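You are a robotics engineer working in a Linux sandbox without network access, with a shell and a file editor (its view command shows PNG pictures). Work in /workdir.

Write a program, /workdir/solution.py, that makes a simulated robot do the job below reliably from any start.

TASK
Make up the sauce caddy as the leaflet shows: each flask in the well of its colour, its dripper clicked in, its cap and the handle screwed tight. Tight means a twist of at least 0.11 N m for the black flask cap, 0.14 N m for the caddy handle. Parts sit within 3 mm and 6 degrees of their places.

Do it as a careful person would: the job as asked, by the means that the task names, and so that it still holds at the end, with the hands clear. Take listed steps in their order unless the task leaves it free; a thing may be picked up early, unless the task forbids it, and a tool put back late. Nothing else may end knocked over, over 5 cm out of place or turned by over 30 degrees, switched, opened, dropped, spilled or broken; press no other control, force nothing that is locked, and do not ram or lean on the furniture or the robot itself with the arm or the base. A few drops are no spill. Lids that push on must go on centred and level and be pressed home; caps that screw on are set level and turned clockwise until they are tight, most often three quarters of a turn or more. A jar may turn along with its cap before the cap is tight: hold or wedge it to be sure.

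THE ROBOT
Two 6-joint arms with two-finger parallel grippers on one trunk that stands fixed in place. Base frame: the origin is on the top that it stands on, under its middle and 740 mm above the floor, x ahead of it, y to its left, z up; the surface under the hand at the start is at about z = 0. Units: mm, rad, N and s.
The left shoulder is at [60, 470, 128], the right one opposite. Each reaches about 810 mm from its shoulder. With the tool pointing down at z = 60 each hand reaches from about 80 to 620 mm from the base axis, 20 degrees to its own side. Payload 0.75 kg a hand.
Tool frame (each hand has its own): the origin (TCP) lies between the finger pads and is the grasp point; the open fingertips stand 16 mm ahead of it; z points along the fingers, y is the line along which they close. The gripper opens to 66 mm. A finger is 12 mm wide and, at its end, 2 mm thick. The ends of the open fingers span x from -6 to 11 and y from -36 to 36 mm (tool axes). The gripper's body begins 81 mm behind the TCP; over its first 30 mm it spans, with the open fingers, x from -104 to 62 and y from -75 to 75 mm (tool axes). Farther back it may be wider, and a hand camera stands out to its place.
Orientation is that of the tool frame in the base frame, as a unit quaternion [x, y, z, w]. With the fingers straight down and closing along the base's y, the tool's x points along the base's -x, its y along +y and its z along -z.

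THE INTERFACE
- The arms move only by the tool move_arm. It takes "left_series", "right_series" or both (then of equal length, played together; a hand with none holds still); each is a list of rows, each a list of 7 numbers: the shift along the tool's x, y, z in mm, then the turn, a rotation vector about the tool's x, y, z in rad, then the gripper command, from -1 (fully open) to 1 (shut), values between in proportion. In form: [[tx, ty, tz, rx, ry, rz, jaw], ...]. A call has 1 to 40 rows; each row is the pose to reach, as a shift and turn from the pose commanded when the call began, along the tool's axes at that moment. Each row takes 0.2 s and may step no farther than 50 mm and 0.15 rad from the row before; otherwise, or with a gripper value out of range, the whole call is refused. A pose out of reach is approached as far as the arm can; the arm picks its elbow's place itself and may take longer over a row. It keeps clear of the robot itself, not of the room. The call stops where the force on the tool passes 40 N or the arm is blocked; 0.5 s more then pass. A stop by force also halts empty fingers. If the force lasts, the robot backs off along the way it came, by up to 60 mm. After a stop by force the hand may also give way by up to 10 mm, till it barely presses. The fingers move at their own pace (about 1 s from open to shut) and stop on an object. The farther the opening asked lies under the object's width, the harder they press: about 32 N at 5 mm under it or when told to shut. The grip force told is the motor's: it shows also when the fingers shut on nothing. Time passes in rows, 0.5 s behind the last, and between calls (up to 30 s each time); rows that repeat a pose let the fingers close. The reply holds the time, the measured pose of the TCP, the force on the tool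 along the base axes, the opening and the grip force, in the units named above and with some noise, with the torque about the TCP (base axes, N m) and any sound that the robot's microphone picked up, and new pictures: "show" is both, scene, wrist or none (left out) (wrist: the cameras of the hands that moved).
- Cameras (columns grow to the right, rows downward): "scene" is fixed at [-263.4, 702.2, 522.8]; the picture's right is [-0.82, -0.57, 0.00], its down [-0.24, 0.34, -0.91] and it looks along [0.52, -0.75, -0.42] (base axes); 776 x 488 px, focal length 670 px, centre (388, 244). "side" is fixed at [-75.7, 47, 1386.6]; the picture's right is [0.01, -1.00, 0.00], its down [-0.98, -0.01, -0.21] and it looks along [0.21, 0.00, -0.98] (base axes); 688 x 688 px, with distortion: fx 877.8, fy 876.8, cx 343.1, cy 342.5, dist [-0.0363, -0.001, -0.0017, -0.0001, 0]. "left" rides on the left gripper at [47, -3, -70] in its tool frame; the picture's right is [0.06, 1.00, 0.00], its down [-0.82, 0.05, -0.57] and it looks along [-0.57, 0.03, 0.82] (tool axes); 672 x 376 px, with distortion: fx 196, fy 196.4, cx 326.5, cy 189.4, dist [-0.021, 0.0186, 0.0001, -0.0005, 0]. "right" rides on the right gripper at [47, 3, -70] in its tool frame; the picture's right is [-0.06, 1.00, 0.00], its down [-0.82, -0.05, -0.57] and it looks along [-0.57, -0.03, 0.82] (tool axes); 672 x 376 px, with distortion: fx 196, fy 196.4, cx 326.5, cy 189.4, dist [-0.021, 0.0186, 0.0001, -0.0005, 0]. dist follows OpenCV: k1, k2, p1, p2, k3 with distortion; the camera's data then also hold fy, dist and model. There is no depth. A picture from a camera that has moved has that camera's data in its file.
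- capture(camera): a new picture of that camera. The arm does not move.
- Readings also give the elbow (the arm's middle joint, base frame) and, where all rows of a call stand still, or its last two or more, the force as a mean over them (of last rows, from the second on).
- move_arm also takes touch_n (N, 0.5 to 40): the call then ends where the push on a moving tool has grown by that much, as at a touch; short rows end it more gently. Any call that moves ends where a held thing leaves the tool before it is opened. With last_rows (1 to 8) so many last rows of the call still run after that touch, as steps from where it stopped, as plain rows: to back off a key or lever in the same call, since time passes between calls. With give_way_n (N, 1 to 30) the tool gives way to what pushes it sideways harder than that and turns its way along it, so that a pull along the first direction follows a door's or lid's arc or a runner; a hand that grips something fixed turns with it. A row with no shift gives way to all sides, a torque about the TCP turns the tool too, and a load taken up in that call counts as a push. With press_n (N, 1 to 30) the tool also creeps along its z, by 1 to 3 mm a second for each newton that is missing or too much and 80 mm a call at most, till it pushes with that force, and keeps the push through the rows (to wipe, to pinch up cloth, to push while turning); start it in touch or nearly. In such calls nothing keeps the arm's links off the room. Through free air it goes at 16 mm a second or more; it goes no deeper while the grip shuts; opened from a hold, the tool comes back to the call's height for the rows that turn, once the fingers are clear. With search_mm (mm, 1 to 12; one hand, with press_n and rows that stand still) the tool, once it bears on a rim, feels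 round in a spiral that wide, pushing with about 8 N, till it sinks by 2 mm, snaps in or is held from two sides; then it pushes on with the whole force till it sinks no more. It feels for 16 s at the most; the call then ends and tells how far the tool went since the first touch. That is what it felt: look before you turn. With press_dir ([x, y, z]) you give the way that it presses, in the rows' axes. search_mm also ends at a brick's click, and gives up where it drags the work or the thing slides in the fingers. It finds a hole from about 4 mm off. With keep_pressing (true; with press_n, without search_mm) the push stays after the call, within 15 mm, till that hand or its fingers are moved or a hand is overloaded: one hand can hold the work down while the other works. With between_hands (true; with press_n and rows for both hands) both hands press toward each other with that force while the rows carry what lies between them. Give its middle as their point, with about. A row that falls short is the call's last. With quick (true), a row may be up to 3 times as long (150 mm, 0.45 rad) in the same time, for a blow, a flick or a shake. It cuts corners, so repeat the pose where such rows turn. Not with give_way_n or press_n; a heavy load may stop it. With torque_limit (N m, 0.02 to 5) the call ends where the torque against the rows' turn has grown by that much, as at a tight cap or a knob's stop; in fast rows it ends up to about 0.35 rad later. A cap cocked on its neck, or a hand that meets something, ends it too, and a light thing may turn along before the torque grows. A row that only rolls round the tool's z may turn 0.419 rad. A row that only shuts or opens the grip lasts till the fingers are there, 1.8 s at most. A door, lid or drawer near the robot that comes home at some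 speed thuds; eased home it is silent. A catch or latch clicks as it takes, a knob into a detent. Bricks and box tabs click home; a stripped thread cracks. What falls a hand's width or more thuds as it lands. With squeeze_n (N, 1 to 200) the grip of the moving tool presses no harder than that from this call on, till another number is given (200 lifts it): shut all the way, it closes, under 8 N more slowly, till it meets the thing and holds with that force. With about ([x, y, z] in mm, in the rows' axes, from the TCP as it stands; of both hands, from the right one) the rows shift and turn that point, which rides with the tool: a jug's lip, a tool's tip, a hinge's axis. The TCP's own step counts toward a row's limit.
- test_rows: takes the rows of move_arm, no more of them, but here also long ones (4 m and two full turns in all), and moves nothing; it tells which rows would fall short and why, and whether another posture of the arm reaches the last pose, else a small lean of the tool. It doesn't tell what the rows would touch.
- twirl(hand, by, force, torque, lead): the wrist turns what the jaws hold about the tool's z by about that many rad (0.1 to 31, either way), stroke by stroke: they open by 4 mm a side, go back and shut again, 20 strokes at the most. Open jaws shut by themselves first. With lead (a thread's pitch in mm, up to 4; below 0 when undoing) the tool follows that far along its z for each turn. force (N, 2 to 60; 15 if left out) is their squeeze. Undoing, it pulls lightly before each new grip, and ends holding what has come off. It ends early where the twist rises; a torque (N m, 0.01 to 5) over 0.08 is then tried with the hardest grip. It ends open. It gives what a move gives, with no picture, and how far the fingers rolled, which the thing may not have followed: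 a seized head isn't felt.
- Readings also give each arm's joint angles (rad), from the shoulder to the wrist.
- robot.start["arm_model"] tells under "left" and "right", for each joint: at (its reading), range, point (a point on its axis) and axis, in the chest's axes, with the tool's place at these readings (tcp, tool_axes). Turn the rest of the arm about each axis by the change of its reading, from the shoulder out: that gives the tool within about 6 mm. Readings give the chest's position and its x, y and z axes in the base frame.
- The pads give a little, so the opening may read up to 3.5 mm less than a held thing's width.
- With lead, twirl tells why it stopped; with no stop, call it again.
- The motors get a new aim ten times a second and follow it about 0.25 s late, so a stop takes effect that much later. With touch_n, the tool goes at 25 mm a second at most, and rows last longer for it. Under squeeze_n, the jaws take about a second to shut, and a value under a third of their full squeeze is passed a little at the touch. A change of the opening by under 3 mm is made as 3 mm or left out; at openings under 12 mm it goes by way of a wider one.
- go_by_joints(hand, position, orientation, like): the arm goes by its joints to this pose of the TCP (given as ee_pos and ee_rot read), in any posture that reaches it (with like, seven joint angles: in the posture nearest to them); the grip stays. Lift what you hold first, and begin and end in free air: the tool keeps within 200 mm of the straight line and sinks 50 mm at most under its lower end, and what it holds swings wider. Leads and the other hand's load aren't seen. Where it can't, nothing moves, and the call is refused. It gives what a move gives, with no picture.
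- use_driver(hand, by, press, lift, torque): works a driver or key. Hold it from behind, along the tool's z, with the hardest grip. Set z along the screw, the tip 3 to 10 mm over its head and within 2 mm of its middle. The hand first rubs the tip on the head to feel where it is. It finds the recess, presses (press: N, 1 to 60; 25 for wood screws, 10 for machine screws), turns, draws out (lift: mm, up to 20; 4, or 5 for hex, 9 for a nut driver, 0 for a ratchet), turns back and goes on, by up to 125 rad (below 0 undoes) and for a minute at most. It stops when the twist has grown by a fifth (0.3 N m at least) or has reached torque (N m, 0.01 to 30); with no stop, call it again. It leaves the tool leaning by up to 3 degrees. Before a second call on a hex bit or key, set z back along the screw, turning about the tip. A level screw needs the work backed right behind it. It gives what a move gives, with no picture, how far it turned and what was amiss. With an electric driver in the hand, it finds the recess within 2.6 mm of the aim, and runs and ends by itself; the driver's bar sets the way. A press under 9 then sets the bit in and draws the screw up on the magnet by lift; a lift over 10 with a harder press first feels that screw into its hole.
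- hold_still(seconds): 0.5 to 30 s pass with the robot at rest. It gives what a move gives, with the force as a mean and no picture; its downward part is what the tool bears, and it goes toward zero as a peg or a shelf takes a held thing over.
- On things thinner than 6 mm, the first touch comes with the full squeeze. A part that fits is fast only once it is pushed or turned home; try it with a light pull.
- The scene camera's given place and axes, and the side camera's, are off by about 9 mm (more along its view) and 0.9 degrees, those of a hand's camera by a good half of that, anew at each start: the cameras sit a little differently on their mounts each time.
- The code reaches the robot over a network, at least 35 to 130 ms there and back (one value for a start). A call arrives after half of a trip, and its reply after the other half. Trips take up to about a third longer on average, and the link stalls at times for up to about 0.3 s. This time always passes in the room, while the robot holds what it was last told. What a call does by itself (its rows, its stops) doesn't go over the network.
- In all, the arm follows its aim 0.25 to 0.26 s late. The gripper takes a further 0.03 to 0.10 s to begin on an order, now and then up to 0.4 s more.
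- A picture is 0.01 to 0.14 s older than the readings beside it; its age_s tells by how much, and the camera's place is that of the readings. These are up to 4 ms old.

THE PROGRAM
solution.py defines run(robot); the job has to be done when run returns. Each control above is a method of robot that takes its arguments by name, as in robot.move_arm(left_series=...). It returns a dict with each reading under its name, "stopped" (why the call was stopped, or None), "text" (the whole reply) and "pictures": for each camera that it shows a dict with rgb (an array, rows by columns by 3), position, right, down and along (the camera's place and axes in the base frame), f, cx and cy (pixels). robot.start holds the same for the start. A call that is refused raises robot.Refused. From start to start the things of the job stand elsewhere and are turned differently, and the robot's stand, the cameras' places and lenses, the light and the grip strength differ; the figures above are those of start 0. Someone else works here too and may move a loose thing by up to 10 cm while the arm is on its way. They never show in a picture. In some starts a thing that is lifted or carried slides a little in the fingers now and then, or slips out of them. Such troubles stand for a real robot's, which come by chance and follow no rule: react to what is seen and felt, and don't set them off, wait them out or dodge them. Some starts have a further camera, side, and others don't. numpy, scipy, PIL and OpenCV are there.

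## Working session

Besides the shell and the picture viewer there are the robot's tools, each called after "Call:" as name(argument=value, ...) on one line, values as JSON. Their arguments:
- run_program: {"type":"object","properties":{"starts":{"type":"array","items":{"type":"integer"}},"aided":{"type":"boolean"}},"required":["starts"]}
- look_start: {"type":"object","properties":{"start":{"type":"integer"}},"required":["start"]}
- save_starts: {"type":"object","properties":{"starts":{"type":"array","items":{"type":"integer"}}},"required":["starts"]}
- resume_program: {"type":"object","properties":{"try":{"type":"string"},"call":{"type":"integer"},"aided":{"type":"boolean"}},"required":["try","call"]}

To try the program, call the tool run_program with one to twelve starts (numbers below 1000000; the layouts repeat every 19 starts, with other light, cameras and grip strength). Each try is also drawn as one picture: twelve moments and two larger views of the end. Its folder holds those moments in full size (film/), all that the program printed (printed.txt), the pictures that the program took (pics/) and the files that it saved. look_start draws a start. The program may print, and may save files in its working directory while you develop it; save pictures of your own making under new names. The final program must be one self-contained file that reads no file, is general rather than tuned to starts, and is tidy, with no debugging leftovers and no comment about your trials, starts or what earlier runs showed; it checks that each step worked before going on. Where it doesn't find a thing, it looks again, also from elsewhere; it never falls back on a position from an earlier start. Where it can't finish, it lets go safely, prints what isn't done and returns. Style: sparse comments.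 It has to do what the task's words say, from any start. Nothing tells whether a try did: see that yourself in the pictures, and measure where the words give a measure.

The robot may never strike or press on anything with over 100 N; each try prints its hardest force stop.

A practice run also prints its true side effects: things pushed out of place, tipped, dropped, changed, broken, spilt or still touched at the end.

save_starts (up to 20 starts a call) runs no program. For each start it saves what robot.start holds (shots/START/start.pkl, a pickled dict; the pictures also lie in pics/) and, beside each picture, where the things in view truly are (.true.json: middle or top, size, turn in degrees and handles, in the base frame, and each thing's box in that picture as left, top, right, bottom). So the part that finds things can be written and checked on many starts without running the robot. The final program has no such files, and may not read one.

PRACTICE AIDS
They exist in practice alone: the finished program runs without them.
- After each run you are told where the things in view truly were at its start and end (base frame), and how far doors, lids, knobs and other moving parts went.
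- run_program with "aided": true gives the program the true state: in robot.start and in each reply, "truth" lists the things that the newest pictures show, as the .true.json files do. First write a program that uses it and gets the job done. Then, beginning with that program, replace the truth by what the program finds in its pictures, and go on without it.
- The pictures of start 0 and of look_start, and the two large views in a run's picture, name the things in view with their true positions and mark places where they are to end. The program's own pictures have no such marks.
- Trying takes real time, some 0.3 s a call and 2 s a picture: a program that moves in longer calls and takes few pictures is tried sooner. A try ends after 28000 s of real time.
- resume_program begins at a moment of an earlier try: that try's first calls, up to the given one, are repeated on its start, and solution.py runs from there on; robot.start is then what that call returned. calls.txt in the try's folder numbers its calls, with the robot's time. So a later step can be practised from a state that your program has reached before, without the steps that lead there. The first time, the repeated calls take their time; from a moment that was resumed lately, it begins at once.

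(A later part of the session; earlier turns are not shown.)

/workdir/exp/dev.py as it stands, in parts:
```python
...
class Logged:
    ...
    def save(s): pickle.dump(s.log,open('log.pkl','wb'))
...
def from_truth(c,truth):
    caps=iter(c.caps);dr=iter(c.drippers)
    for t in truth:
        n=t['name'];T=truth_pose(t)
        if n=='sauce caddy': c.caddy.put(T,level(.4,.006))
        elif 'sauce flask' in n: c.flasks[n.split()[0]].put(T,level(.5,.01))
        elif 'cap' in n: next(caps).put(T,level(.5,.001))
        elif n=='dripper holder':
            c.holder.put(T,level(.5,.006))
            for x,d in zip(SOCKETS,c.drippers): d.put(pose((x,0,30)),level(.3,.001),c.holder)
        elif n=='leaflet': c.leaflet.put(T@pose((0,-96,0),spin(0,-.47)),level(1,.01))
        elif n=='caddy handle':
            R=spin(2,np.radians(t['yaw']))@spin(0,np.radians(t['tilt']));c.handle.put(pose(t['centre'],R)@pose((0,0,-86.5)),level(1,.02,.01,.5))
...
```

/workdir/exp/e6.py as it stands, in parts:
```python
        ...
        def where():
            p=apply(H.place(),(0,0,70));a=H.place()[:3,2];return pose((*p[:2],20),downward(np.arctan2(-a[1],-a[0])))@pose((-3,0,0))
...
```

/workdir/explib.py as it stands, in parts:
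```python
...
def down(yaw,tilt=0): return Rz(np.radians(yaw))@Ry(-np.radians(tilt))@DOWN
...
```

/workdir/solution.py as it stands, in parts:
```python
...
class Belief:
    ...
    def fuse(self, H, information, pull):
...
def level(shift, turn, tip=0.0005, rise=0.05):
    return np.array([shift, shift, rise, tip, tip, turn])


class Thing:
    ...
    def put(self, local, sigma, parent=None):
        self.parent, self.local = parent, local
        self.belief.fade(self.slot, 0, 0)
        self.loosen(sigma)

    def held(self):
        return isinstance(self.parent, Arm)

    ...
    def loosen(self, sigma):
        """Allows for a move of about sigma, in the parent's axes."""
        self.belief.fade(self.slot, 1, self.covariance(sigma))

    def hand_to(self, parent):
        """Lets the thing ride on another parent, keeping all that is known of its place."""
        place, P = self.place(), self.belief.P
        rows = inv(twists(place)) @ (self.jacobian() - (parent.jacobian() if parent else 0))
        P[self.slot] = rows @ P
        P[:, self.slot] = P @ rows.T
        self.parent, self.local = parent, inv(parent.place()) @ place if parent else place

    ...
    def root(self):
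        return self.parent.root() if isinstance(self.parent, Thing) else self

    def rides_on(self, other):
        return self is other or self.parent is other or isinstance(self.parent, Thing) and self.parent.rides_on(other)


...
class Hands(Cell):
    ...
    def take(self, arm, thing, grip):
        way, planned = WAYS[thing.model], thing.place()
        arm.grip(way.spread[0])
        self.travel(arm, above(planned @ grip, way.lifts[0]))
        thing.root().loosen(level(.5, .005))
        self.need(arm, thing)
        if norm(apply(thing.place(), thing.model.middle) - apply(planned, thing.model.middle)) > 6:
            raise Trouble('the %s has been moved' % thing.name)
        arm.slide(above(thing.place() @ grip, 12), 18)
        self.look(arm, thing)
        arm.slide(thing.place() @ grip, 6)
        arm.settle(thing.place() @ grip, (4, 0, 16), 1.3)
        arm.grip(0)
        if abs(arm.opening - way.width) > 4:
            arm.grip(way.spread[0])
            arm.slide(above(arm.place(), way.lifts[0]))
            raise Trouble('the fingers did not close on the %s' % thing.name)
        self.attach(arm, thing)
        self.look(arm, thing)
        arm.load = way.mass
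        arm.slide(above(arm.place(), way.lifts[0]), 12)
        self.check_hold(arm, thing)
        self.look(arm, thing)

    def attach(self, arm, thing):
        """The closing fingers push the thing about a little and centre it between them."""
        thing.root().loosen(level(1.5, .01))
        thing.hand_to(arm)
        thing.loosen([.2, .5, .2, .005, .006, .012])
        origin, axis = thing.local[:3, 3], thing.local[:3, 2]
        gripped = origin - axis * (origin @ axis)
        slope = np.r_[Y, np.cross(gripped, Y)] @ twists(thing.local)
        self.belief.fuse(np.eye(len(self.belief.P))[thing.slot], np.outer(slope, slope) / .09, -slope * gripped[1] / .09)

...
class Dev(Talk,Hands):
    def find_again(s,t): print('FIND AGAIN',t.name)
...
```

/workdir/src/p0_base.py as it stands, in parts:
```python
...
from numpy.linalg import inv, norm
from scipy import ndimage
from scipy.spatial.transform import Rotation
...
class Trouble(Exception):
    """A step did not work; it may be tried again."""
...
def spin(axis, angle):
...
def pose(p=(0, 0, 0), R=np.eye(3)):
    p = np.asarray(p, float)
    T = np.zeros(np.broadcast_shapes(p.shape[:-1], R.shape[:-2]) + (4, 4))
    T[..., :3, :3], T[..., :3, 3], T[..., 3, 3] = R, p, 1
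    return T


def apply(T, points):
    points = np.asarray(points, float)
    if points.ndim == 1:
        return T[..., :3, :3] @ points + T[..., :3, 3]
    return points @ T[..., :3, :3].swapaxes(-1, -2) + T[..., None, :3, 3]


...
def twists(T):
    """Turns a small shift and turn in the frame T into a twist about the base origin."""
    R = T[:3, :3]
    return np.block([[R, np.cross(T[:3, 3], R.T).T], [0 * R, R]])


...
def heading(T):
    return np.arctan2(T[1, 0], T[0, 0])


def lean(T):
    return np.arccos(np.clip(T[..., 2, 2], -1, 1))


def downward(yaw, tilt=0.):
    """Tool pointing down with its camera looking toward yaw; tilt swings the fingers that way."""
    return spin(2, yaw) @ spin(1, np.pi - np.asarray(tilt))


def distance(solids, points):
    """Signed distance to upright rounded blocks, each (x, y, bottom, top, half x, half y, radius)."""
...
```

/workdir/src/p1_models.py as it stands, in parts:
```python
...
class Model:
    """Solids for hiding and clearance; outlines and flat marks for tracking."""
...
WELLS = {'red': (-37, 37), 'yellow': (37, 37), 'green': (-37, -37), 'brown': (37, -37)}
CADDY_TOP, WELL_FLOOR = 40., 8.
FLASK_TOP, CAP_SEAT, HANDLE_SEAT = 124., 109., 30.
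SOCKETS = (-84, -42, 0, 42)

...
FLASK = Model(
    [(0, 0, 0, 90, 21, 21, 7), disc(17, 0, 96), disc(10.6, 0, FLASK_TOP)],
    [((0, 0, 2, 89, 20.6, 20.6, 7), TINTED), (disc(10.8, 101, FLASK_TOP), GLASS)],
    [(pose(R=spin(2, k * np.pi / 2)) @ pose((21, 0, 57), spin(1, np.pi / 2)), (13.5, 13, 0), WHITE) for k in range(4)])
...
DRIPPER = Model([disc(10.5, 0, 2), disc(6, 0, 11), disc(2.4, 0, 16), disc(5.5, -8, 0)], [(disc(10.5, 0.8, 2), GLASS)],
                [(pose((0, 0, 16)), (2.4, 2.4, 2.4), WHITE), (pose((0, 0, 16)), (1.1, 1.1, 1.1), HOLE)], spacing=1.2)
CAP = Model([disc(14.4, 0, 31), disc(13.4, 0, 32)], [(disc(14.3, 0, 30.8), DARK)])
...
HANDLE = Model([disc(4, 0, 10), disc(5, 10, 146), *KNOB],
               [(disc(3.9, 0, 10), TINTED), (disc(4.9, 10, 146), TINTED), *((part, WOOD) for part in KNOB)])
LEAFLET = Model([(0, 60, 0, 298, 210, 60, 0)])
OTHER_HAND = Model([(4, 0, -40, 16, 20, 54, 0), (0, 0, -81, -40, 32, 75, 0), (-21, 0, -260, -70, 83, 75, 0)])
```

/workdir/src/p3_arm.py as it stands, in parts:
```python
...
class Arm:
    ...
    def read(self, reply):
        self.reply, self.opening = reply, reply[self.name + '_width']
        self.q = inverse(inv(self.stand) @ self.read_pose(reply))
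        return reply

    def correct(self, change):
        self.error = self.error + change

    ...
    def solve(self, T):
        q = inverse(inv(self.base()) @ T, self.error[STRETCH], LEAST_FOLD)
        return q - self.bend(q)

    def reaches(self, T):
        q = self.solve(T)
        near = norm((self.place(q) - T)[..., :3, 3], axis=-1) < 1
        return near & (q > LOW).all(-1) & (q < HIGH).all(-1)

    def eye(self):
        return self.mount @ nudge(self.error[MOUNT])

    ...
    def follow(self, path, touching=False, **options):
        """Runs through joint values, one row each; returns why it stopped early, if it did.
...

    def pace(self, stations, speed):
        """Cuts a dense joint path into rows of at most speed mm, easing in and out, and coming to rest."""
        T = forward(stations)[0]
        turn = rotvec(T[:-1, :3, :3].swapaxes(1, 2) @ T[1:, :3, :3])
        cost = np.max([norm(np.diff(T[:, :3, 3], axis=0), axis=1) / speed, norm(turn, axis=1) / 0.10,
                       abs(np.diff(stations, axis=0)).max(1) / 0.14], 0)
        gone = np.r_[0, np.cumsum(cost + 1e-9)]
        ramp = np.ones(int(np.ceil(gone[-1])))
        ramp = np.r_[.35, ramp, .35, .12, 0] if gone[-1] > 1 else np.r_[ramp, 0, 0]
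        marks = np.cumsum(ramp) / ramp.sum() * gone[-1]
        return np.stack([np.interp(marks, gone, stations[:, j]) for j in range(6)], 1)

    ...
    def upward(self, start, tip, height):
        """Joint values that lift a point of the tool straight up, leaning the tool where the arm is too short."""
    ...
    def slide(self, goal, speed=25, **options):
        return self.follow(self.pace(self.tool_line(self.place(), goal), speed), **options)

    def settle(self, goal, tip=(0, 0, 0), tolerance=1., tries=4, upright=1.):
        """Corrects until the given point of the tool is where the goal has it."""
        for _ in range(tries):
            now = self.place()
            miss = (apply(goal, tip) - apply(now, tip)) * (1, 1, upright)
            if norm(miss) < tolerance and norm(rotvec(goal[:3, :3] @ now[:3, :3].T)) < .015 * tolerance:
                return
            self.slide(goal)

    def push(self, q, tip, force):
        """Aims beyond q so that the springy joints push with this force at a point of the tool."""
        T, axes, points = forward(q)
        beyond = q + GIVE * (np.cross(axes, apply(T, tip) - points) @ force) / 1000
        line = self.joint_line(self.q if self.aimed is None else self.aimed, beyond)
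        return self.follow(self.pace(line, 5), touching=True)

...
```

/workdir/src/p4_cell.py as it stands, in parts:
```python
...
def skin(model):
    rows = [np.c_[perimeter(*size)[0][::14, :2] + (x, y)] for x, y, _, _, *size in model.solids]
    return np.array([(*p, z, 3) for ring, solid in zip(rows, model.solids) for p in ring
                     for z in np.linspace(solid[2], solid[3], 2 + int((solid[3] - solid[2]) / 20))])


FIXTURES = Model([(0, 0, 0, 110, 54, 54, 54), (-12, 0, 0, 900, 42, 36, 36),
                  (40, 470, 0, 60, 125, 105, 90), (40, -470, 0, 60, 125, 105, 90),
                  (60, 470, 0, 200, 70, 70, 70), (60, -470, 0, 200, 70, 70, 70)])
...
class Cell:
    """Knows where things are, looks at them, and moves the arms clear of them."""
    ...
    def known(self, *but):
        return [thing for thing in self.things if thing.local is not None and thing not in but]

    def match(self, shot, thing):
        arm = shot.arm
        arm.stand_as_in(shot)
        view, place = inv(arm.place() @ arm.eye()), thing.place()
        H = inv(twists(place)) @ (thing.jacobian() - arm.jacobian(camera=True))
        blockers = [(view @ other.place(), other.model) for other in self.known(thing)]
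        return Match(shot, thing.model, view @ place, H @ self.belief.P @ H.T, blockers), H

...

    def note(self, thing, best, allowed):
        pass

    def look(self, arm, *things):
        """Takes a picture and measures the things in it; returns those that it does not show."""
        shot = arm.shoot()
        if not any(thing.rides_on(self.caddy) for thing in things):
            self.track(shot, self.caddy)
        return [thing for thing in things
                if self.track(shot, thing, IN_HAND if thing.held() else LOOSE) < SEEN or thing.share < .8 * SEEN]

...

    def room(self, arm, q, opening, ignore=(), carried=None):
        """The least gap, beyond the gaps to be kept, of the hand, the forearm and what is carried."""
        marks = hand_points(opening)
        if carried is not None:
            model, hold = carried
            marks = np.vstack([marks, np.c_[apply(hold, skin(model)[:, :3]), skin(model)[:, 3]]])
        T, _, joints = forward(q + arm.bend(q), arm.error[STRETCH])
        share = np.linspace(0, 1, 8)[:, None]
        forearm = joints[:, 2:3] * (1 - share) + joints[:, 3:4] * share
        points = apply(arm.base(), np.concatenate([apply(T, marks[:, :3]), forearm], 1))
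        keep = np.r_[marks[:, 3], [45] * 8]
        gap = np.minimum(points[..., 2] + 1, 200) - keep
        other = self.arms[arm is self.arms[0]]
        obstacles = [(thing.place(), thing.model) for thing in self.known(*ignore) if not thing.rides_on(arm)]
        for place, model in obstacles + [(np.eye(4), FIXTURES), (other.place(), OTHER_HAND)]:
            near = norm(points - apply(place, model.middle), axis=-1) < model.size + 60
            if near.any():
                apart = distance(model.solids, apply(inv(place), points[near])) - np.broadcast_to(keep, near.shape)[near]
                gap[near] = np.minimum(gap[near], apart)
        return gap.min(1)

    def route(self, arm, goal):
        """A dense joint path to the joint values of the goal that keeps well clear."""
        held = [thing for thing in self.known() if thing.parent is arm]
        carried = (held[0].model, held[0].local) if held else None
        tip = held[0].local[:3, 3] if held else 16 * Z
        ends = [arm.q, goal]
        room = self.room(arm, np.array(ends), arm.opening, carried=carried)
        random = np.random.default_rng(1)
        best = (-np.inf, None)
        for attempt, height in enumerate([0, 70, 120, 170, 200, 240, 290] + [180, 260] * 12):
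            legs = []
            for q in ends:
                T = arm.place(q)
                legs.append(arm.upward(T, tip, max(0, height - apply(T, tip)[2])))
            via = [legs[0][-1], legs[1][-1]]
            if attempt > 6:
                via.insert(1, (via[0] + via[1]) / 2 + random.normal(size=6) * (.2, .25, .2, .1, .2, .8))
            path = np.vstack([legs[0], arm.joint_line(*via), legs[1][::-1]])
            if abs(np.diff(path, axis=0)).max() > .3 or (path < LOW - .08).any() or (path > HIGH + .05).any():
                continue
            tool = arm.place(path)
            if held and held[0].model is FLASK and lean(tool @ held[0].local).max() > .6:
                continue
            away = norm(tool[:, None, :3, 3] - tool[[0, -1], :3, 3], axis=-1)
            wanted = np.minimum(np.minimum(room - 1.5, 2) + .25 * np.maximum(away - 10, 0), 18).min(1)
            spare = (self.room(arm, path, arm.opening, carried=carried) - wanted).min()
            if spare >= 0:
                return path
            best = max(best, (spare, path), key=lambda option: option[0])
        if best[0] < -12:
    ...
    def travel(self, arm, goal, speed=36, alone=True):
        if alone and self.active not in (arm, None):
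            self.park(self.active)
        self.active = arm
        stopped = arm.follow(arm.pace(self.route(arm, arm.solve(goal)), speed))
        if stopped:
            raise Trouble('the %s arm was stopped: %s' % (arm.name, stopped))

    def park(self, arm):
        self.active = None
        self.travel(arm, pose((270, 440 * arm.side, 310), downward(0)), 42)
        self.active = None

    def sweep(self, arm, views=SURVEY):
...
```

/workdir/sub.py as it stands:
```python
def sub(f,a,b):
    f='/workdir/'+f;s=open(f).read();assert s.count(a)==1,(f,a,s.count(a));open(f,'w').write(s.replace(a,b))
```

```bash
cd /workdir && python - <<'E'
from sub import sub
sub('src/p1_models.py',"FLASK_TOP, CAP_SEAT, HANDLE_SEAT = 124., 109., 30.\nSOCKETS = (-84, -42, 0, 42)","FLASK_TOP, CAP_REST, CAP_SEAT, HANDLE_REST, HANDLE_SEAT = 124., 118., 111., 33.5, 30.\nSOCKETS = [pose((x, 0, 30)) for x in (-84, -42, 0, 42)]")
sub('src/p1_models.py',"LEAFLET = Model(","LYING = pose((0, 0, 10), spin(1, np.radians(86))) @ pose((0, 0, -86.5))\nLEAFLET = Model(")
sub('src/p4_cell.py',"def room(self, arm, q, opening, ignore=(), carried=None):","def room(self, arm, q, opening, ignore=(), carried=None, alone=False):")
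sub('src/p4_cell.py',"""        other = self.arms[arm is self.arms[0]]
        obstacles = [(thing.place(), thing.model) for thing in self.known(*ignore) if not thing.rides_on(arm)]
        for place, model in obstacles + [(np.eye(4), FIXTURES), (other.place(), OTHER_HAND)]:
""","""        obstacles = [(thing.place(), thing.model) for thing in self.known(*ignore) if not thing.rides_on(arm)]
        if not alone:
            obstacles.append((self.other(arm).place(), OTHER_HAND))
        for place, model in obstacles + [(np.eye(4), FIXTURES)]:
""")
sub('src/p4_cell.py',"""    def match(self, shot, thing):
""","""    def other(self, arm):
        return self.arms[arm is self.arms[0]]

    def load_of(self, arm):
        return next((thing for thing in self.known() if thing.parent is arm), None)

    def match(self, shot, thing):
""")
sub('src/p4_cell.py',"""        held = [thing for thing in self.known() if thing.parent is arm]
        carried = (held[0].model, held[0].local) if held else None
        tip = held[0].local[:3, 3] if held else 16 * Z
""","""        held = self.load_of(arm)
        carried = held and (held.model, held.local)
        tip = held.local[:3, 3] if held else 16 * Z
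""")
sub('src/p4_cell.py',"if held and held[0].model is FLASK and lean(tool @ held[0].local).max() > .6:","if held and held.model is FLASK and lean(tool @ held.local).max() > .6:")
sub('src/p4_cell.py',"""        self.active = None
        self.travel(arm, pose((270, 440 * arm.side, 310), downward(0)), 42)
        self.active = None
""","""        held = self.load_of(arm)
        tilt = np.pi - lean(held.local) if held and held.model is not HANDLE else 0
        self.travel(arm, pose((270 + 200 * np.sin(tilt), 440 * arm.side, 310), downward(0, tilt)), 42, alone=False)
        self.active = None
""")
E
cat > src/p6_hands.py <<'E'
# ---------------------------------------------------------------- handling

def above(T, height):
    return pose(Z * height) @ T


def tip_grip(height, tilt, back=0.):
    """The tool in a standing part's frame, with the fingertips at this height on its axis."""
    return pose((0, 0, height), downward(0, np.radians(tilt))) @ pose((back - 4, 0, -16))


def rod_grip(along, tilt, turn):
    """The tool across the rod of a handle whose x axis points down."""
    return pose((3.5, 0, along), spin(1, np.radians(tilt) + np.pi / 2) @ spin(2, turn)) @ pose((-4, 0, -16))


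def turns(count):
    return pose(R=spin(2, np.arange(count) * 2 * np.pi / count))


class Way:
    """How a kind of part is handled. Pairs are for taking and for leaving it; heights are over its seat."""

    def __init__(self, grips, count, width, spread, lifts, mouth, foot=0, mass=0.):
        self.grips, self.turns, self.width, self.spread, self.lifts = grips, turns(count), width, spread, lifts
        self.mouth, self.foot, self.mass = mouth, foot * Z, mass


class Thread:
    """How a kind of part is screwed: grips with their costs, its height when tight and the twist it needs."""

    def __init__(self, grips, pitch, seat, twist):
        self.grips, self.pitch, self.seat, self.twist = grips, pitch, seat, twist


TILTS = (0, 10, 20, 30, 40, 50)
WAYS = {
    FLASK: Way([(tip_grip(66, tilt, 2), (tilt - 10) / 4) for tilt in TILTS[1:]],
               4, 41.5, (66, 53), (72, 50), mouth=32, mass=.15),
    DRIPPER: Way([(tip_grip(5.7 + tilt / 13, tilt), tilt / 3) for tilt in TILTS],
                 24, 10.5, (32, 28), (36, 22), mouth=8, foot=-8),
    CAP: Way([(tip_grip(10, tilt, -tilt / 20), tilt / 4) for tilt in TILTS],
             24, 27.5, (56, 44), (45, 35), mouth=8),
    HANDLE: Way([(rod_grip(along, tilt, turn), abs(tilt) / 4 + abs(along - 85) / 20) for along in (85, 50, 120)
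                 for tilt in (0, -20, 20, -35, 35) for turn in (0, np.pi)],
                24, 8.5, (32, 46), (50, 12), mouth=6.5),
}
THREADS = {
    CAP: Thread([(tip_grip(6 + tilt / 12, tilt, 3 - tilt / 7), tilt / 5) for tilt in TILTS[:4]], 3.5, CAP_SEAT, .11),
    HANDLE: Thread([(pose((0, 0, 158.5), downward(0, np.radians(tilt))) @ pose((-1, 0, 0)), tilt / 4)
                    for tilt in TILTS[:4]], 1.5, HANDLE_SEAT, .14),
}
NOTCHES = 48


class Hands(Finder):
    """Takes things up and brings them where they belong."""

    def station(self, arm, tools, lift, opening, ignore, alone=True):
        """The cost of working at each of these tool poses, infinite where the arm cannot."""
        cost = np.full(len(tools), np.inf)
        able = arm.reaches(above(tools, -4)) & arm.reaches(above(tools, lift))
        if able.any():
            q = arm.solve(np.concatenate([above(tools[able], height) for height in (0, lift / 2, lift)]))
            room = self.room(arm, q, opening, ignore, alone=alone).reshape(3, -1).min(0)
            q = q[able.sum():-able.sum()]
            posture = .4 * abs(q[:, 5]) + abs(q[:, 3]) + 60 * np.maximum(0, 1 - q[:, 2]) ** 2 + 8 * np.maximum(0, .6 - q[:, 4])
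            cost[able] = np.where(room > 0, posture + .5 * np.maximum(0, 10 - room), np.inf)
        return cost

    def ends(self, arm, thing, place, grip, end):
        """The best turn, and its cost, for taking (end 0) or leaving (end 1) a thing at a place."""
        way = WAYS[thing.model]
        cost = self.station(arm, place @ way.turns @ grip, way.lifts[end], way.spread[end], [thing])
        return way.turns[cost.argmin()], cost.min()

    def plan(self, thing, start, goal, arms=None, end=1):
        """The cheapest (cost, arm, grip) that takes the thing from one place to another."""
        best = (np.inf, None, None)
        for grip, cost in WAYS[thing.model].grips:
            for arm in arms or self.arms:
                if cost < best[0]:
                    turn, taking = self.ends(arm, thing, start, grip, 0)
                    total = cost + taking + (self.ends(arm, thing, goal, grip, end)[1] if taking < np.inf else 0)
                    if total < best[0]:
                        best = (total, arm, turn @ grip)
        return best

    def need(self, arm, thing, *others):
        """Looks at a thing that must be in its place, and searches for it if it is not."""
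        if thing in self.look(arm, thing, *others) and self.look(arm, thing):
            self.find_again(thing)
            raise Trouble('the %s was not where it had been' % thing.name)

    def check_hold(self, arm, thing):
        if arm.opening < 4:
            arm.load = 0.
            thing.hand_to(None)
            self.find_again(thing)
            raise Trouble('the %s slipped out of the hand' % thing.name)

    def take(self, arm, thing, grip):
        way, planned = WAYS[thing.model], thing.place()
        arm.grip(way.spread[0])
        self.travel(arm, above(planned @ grip, way.lifts[0]))
        thing.root().loosen(level(.5, .005))
        self.need(arm, thing)
        if norm((thing.place() @ grip - planned @ grip)[:3, 3]) > 6:
            raise Trouble('the %s has been moved' % thing.name)
        arm.slide(above(thing.place() @ grip, 12), 18)
        self.look(arm, thing)
        arm.slide(thing.place() @ grip, 6)
        arm.settle(thing.place() @ grip, (4, 0, 16), 1.3)
        arm.grip(0, squeeze_n=200)
        if abs(arm.opening - way.width) > 4:
            arm.grip(way.spread[0])
            arm.rise(way.lifts[0])
            thing.root().loosen(level(3, .05))
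            raise Trouble('the fingers did not close on the %s' % thing.name)
        self.attach(arm, thing, way.turns[0] @ inv(grip))
        self.look(arm, thing)
        arm.load = way.mass
        arm.slide(above(arm.place(), way.lifts[0]), 12)
        self.check_hold(arm, thing)
        self.look(arm, thing)

    def attach(self, arm, thing, expected=None):
        """The closing fingers push the thing about a little and centre it between them."""
        thing.root().loosen(level(1.5, .01))
        thing.hand_to(arm)
        thing.loosen([.2, .5, .2, .005, .006, .012])
        origin, axis = thing.local[:3, 3], thing.local[:3, 2]
        gripped = origin - axis * (origin @ axis)
        slope = np.r_[Y, np.cross(gripped, Y)] @ twists(thing.local)
        self.belief.fuse(np.eye(len(self.belief.P))[thing.slot], np.outer(slope, slope) / .09, -slope * gripped[1] / .09)

    def mate(self, arm, thing, base, seat):
        """Brings the held thing over its seat on the base and lowers it until it has gone in."""
        way = WAYS[thing.model]
        turn, cost = self.ends(arm, thing, base.place() @ seat, inv(thing.local), 1)
        if cost == np.inf:
            raise Trouble('the %s cannot be brought to its place in this grip' % thing.name)

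        def goal(height, aside=(0, 0)):
            return pose((*aside, height)) @ base.place() @ seat @ turn @ inv(thing.local)

        def height():
            return (thing.place() - base.place() @ seat)[2, 3]

        self.travel(arm, goal(way.lifts[1]))
        for attempt in range(12):
            self.check_hold(arm, thing)
            base.root().loosen(level(.3, .003))
            base.loosen(level(.3, .003))
            self.need(arm, base, thing)
            if attempt == 0:
                arm.slide(goal(way.mouth + 7), 10)
                self.look(arm, base, thing)
            aside = spin(2, 2.4 * attempt)[:2, 0] * .4 * max(0, attempt - 2) ** .7
            arm.settle(goal(way.mouth + 3.5, aside), apply(thing.local, way.foot), .7, 5, .4)
            before = (thing.place() - base.place() @ seat)[:3, 3]
            for depth in (5.5, 9):
                arm.slide(goal(way.mouth - depth, aside), 4, touching=True)
                self.say('mate', thing.name, attempt, before - way.mouth * Z, (thing.place() - base.place() @ seat)[:3, 3] - way.mouth * Z, arm.force())
                if height() < way.mouth - 3.6:
                    return goal
                if arm.force()[2] > 5.5:
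                    break
            arm.slide(above(arm.place(), way.mouth + 6 - height()), 6)
        raise Trouble('the %s does not go into its place' % thing.name)

    def release(self, arm, thing, base, seat):
        way = WAYS[thing.model]
        local = inv(base.place() @ seat) @ thing.place()
        arm.grip(way.spread[1])
        arm.load = 0.
        thing.put(seat @ pose(R=spin(2, heading(local))), level(.5, .02, .002, .5), base)
        arm.rise(way.lifts[0])

    def press(self, arm, tip, forces, sound=None):
        """Pushes straight down with growing force; whether the sound was heard."""
        q, start, side = arm.q, apply(arm.place(), tip), np.zeros(3)
        heard = False
        for force in forces:
            stopped = arm.push(q, tip, side - force * Z)
            side -= .3 * (apply(arm.place(), tip) - start) * (1, 1, 0)
            heard = sound is not None and sound in arm.reply['text']
            if heard or stopped:
                break
        self.say('press', force, apply(arm.place(), tip) - start, arm.force(), heard, stopped)
        arm.push(q, tip, np.zeros(3))
        return heard

    def free_places(self, thing, near):
        """Places on the table with room all round, the nearest first."""
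        grid = np.array([(x, y, 0) for x in range(140, 441, 30) for y in range(-330, 331, 30)], float)
        places = pose(grid[np.argsort(norm(grid[:, :2] - near[:2], axis=1))])
        if thing is self.handle:
            places = (places[:, None] @ turns(4) @ LYING).reshape(-1, 4, 4)
        points = apply(places, skin(thing.model)[::5, :3])
        obstacles = [(other.place(), other.model) for other in self.known(thing)] + [(np.eye(4), FIXTURES)]
        gap = np.min([distance(model.solids, apply(inv(place), points)).min(1) for place, model in obstacles], 0)
        return places[gap > 32]

    def set_down(self, arm, thing, places):
        """Leaves the held thing at the first of the places that the arm can bring it to."""
        way = WAYS[thing.model]
        for place in places:
            turn, cost = self.ends(arm, thing, place, inv(thing.local), 0)
            if cost < 15:
                break
        else:
            raise Trouble('no place to put the %s down' % thing.name)
        self.travel(arm, above(place @ turn @ inv(thing.local), 25))
        self.check_hold(arm, thing)
        self.look(arm, thing)
        goal = place @ turn @ inv(thing.local)
        arm.slide(above(goal, 7), 8)
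        arm.slide(above(goal, -3), 4, touching=True)
        arm.grip(way.spread[0])
        arm.load = 0.
        thing.put(place @ turn, level(2.5, .04))
        arm.rise(way.lifts[0])
        self.need(arm, thing)

    def relay(self, thing, goal, arms=None):
        """Moves a thing to a place on the table from where one of the arms can take it to its goal."""
        start = thing.place()
        for place in self.free_places(thing, np.array([260, start[1, 3] / 6]))[:120]:
            if self.plan(thing, place, goal, arms)[0] < 16:
                _, arm, grip = self.plan(thing, start, place, end=0)
                if arm:
                    self.take(arm, thing, grip)
                    return self.set_down(arm, thing, [place])
        raise Trouble('the %s is out of reach' % thing.name)

    def pass_handle(self, giver, meeting, grip):
        """The giver holds the handle out by its rod and the other hand takes it by the knob."""
        handle, taker, way = self.handle, self.other(giver), WAYS[HANDLE]
        turn, cost = self.ends(giver, handle, meeting, inv(handle.local), 1)
        if cost == np.inf:
            raise Trouble('the handle cannot be held out in this grip')
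        self.travel(giver, meeting @ turn @ inv(handle.local))
        self.check_hold(giver, handle)
        self.look(giver, handle)
        cost = self.station(taker, handle.place() @ way.turns @ grip, 1, 56, [handle], alone=False)
        if cost.min() == np.inf:
            raise Trouble('the knob cannot be reached')
        grip = way.turns[cost.argmin()] @ grip
        taker.grip(56)
        self.travel(taker, handle.place() @ above(grip, 55), alone=False)
        for height in (20, 0):
            self.look(taker, handle)
            taker.slide(handle.place() @ above(grip, height), 12)
        self.look(taker, handle)
        taker.settle(handle.place() @ grip, tolerance=.8)
        taker.grip(0, squeeze_n=200)
        if abs(taker.opening - 28) > 4:
            taker.grip(56)
            taker.slide(handle.place() @ above(grip, 55))
            raise Trouble('the fingers did not close on the knob')
        giver.grip(36)
        self.attach(taker, handle)
        handle.loosen([.7, .3, .7, .01, .02, .001])
        giver.slide(giver.place() @ pose((0, 0, -60)))
        self.look(giver, handle)
        self.look(taker, handle)
        self.park(giver)
        self.active = taker

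    def strokes(self, thing, origin):
        """The best arm, grip and clockwise run of turns for screwing a thing that stands at the origin."""
        best, circle = (np.inf, None, None, None), turns(NOTCHES)[::-1]
        for arm in self.arms:
            for grip, cost in THREADS[thing.model].grips:
                tools = pose(origin) @ circle @ grip
                costs = self.station(arm, tools, 25, 44, [thing])
                costs[abs(arm.solve(tools)[:, 5]) > 2.6] = np.inf
                for count in (4, 8, 12, 16, 24, 32):
                    runs = (np.arange(NOTCHES)[:, None] + np.arange(count + 2)) % NOTCHES
                    totals = cost + costs[runs].max(1) + 80 / count
                    if totals.min() < best[0]:
                        best = (totals.min(), arm, grip, circle[runs[totals.argmin()]])
        if best[1] is None:
            raise Trouble('neither hand has room to screw the %s' % thing.name)
        return best[1:]

    def screw(self, thing):
        """Turns a thing clockwise, stroke by stroke, until the twist is enough; the grip slips before a thread strips."""
        thread = THREADS[thing.model]
        arm, grip, run = self.strokes(thing, thing.place()[:3, 3])
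        self.say('strokes', thing.name, arm.name, 180 - np.degrees(lean(grip)), len(run))

        def tools(notches):
            return thing.place() @ pose(R=spin(2, -heading(thing.place()))) @ run[notches] @ grip

        at, squeeze, turned, idle, twist = len(run) // 2, 21, 0, [], 0.
        arm.grip(44)
        self.travel(arm, above(tools(at), 25))
        self.need(arm, thing)
        arm.slide(tools(at), 10)
        while turned < 5 * NOTCHES and twist < thread.twist + .05:
            arm.follow(arm.pace(np.vstack([arm.q, arm.solve(tools(np.arange(at, -1, -1)))]), 25, .14))
            self.look(arm, thing)
            arm.slide(tools(1))
            idle.append(arm.twist())
            arm.settle(tools(1), tolerance=1.2, tries=2)
            arm.grip(0, squeeze_n=squeeze)
            if abs(arm.opening - 27.5) > 4:
                break
            at, origin, high = 1, thing.place()[:3, 3], []
            while at < len(run) - 1 and len(high) < 3:
                notches = np.arange(at + 1, min(at + (2 if high else 5), len(run)))
                sunk = notches * thread.pitch / NOTCHES
                stopped = arm.follow(arm.solve(pose(origin - sunk[:, None] * Z) @ run[notches] @ grip), touching=True)
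                at, turned = notches[-1], turned + len(notches)
                self.say('   turn', at, turned, arm.twist(), arm.opening, arm.force(), (arm.place() - pose(origin - sunk[-1] * Z) @ run[at] @ grip)[:3, 3], stopped)
                if stopped or arm.opening < 23:
                    break
                if arm.twist() > np.median(idle) + .11:
                    high.append(arm.twist())
                else:
                    idle, high = idle + [arm.twist()], []
            if len(high) >= 2:
                twist, squeeze = np.mean(high) - np.median(idle), squeeze + 5
            arm.grip(44)
            thing.local = above(thing.local, -(at - 1) * thread.pitch / NOTCHES)
            thing.local[2, 3] = max(thing.local[2, 3], thread.seat)
            thing.root().loosen(level(.5, .005))
            thing.parent.loosen(level(.4, .01))
            thing.loosen(level(.2, 0, .005, .8))
            self.say(' stroke', turned, twist, np.median(idle), thing.local[:3, 3])
        arm.rise(25)
        self.need(arm, thing)
        self.say('screwed', thing.local[:3, 3], np.degrees(lean(thing.local)))
        if twist < thread.twist + .05 or thing.local[2, 3] > thread.seat + 2.8:
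            raise Trouble('the %s is not screwed tight' % thing.name)


E
python - <<'E'
from sub import sub
sub('src/p6_hands.py',"self.attach(arm, thing, way.turns[0] @ inv(grip))","self.attach(arm, thing)")
sub('src/p6_hands.py',"def attach(self, arm, thing, expected=None):","def attach(self, arm, thing):")
sub('src/p3_arm.py',"def pace(self, stations, speed):","def pace(self, stations, speed, turning=.1):")
sub('src/p3_arm.py',"norm(turn, axis=1) / 0.10,","norm(turn, axis=1) / turning,")
sub('src/p3_arm.py',"""    def settle(self""","""    def rise(self, height):
        self.follow(self.pace(self.upward(self.place(), 16 * Z, height), 18))

    def settle(self""")
sub('src/p3_arm.py',"""    def correct(self, change):
""","""    def force(self):
        return np.array(self.reply[self.name + '_force'])

    def twist(self):
        return self.reply[self.name + '_torque'][2]

    def correct(self, change):
""")
sub('src/p4_cell.py',"""    def note(self, thing, best, allowed):
        pass
""","""    def note(self, thing, best, allowed):
        pass

    def say(self, *words):
        pass
""")
E
cat > src/p7_job.py <<'E'
# ---------------------------------------------------------------- the job

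class Job(Hands):
    """The leaflet's steps. Each does one piece of its work from whatever state things are in."""

    def __init__(self, robot):
        super().__init__(robot)
        self.done = set()

    def seats(self, thing):
        """The (base, seat) pairs that are open to a part."""
        if thing.model is FLASK:
            return [(self.caddy, pose((*WELLS[thing.name.split()[0]], WELL_FLOOR)))]
        if thing.model is HANDLE:
            return [(self.caddy, pose(Z * HANDLE_REST))]
        taken = [other.parent for other in self.known(thing) if other.model is thing.model]
        height = FLASK_TOP if thing.model is DRIPPER else CAP_REST
        return [(flask, pose(Z * height)) for flask in self.flasks.values() if flask not in taken]

    def fetch(self, parts):
        """Takes up one of the parts, the one for the most awkward seat first; returns (arm, part, base, seat)."""
        for part in parts:
            if part.held():
                base, seat = min(self.seats(part), key=lambda option: self.ends(
                    part.parent, part, option[0].place() @ option[1], inv(part.local), 1)[1])
                return part.parent, part, base, seat
        plans = [[(*self.plan(part, part.place(), base.place() @ seat), part, base, seat)
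                  for base, seat in self.seats(part)] for part in parts]
        costs = np.array([[min(plan[0], 1e3) for plan in row] for row in plans])
        pairs = zip(*linear_sum_assignment(costs ** 2)) if costs.shape[1] > 1 else ((k, 0) for k in range(len(parts)))
        _, arm, grip, part, base, seat = max((plans[i][k] for i, k in pairs), key=lambda plan: plan[0] if plan[1] else -1)
        self.say('fetch', part.name, base.name, _, arm and (arm.name, 180 - np.degrees(lean(grip))))
        if arm is None:
            self.relay(part, base.place() @ seat)
            return self.fetch(parts)
        self.take(arm, part, grip)
        return arm, part, base, seat

    def confirm(self, arm, part, seat, tolerance):
        """Looks whether a part that was let go sits on its seat."""
        part.parent.loosen(level(.5, .005))
        part.loosen(level(0, 0, .01, 2.5))
        self.need(arm, part)
        self.say('confirm', part.name, (part.local - seat)[:3, 3], np.degrees(lean(part.local)))
        if abs(part.local[2, 3] - seat[2, 3]) > tolerance or lean(part.local) > .1:
            raise Trouble('the %s does not sit right' % part.name)

    def place_flask(self, flasks):
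        arm, flask, caddy, seat = self.fetch(flasks)
        goal = self.mate(arm, flask, caddy, seat)
        arm.slide(goal(-2), 8, touching=True)
        self.release(arm, flask, caddy, seat)
        self.confirm(arm, flask, seat, 3)
        flask.put(seat @ pose(R=spin(2, heading(flask.local))), level(.5, .02), caddy)
        self.done.add(flask)

    def click_dripper(self, drippers):
        arm, dripper, flask, seat = self.fetch(drippers)
        self.mate(arm, dripper, flask, seat)
        clicked = self.press(arm, dripper.local[:3, 3], (6, 12, 18, 23, 28, 33), 'snap')
        self.release(arm, dripper, flask, seat)
        self.confirm(arm, dripper, seat, 3)
        if not clicked:
            raise Trouble('the dripper did not click in')
        dripper.put(seat, level(.2, 0), flask)
        self.done.add(dripper)

    def screw_cap(self, caps):
        cap = next((cap for cap in caps if cap.rides_on(self.caddy)), None)
        if cap is None:
            arm, cap, flask, seat = self.fetch(caps)
            goal = self.mate(arm, cap, flask, seat)
            arm.slide(goal(-2), 4, touching=True)
            self.release(arm, cap, flask, seat)
            self.confirm(arm, cap, seat, 4)
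        self.screw(cap)
        self.done.add(cap)

    def screw_handle(self, handles):
        handle, = handles
        (caddy, seat), = self.seats(handle)
        if handle.parent is not caddy:
            arm, grip, _ = self.strokes(handle, apply(caddy.place(), seat[:3, 3]))
            if not handle.held():
                giver = self.other(arm)
                meeting = pose((280, 0, 310), spin(0, -arm.side * np.pi / 4)) @ pose((0, 0, -160))
                if self.plan(handle, handle.place(), meeting, [giver])[0] > 25:
                    self.relay(handle, meeting, [giver])
                self.take(giver, handle, self.plan(handle, handle.place(), meeting, [giver])[2])
                self.pass_handle(giver, meeting, grip)
            arm = handle.parent
            goal = self.mate(arm, handle, caddy, seat)
            arm.slide(goal(-1), 4, touching=True)
            self.release(arm, handle, caddy, seat)
            handle.loosen(level(0, 0, .03, .5))
            self.confirm(arm, handle, seat, 4)
        self.screw(handle)
        self.done.add(handle)

    def tidy_up(self):
        """Puts down whatever a hand still holds."""
        for arm in self.arms:
            thing = self.load_of(arm)
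            if thing and thing.model is DRIPPER:
                seat = max(SOCKETS, key=lambda seat: min([norm((other.local - seat)[:3, 3]) for other in self.known()
                                                          if other.parent is self.holder], default=0))
                goal = self.mate(arm, thing, self.holder, seat)
                arm.slide(goal(-1), 4, touching=True)
                self.release(arm, thing, self.holder, seat)
            elif thing:
                self.set_down(arm, thing, self.free_places(thing, thing.place()[:3, 3]))

    def attempt(self, step, *arguments):
        try:
            step(*arguments)
            return True
        except (Trouble, self.robot.Refused) as trouble:
            print(trouble)
            return False

    def work(self):
        """Goes through the steps in order; returns the parts that are not in place."""
        steps = [(self.place_flask, list(self.flasks.values())), (self.click_dripper, self.drippers),
                 (self.screw_cap, self.caps), (self.screw_handle, [self.handle])]
        if any(self.attempt(self.survey) for _ in range(2)):
            for step, parts in steps:
                failures = 0
                while failures < 7 and not self.done.issuperset(parts):
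                    failures = 0 if self.attempt(step, [part for part in parts if part not in self.done]) else failures + 1
                    if failures in (2, 4):
                        self.attempt(self.tidy_up)
                if failures:
                    break
        self.attempt(self.tidy_up)
        for arm in self.arms:
            self.attempt(self.park, arm)
        return [part.name for _, parts in steps for part in parts if part not in self.done]


def run(robot):
    missing = Job(robot).work()
    print('not done: ' + ', '.join(missing) if missing else 'the caddy is made up')
E
sed -i 's/^from scipy import ndimage$/from scipy import ndimage\nfrom scipy.optimize import linear_sum_assignment/' src/p0_base.py
cat > src/p5_find.py <<'E'
# ---------------------------------------------------------------- finding things

class Finder(Cell):
    pass


E
cat > exp/s1.py <<'E'
def run(robot):
    r=Logged(robot);c=Cell(r)
    try:
        c.park(c.arms[1])
        for arm in c.arms: c.sweep(arm)
    except Exception: traceback.print_exc(file=sys.stdout)
    finally: r.save()
E
sed -i 's/for x,d in zip(SOCKETS,c.drippers): d.put(pose((x,0,30)),/for x,d in zip(SOCKETS,c.drippers): d.put(x,/' exp/dev.py
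python build.py exp/dev.py exp/s1.py; python -c "exec(open('solution.py').read())"
```

```text
(no output)
```

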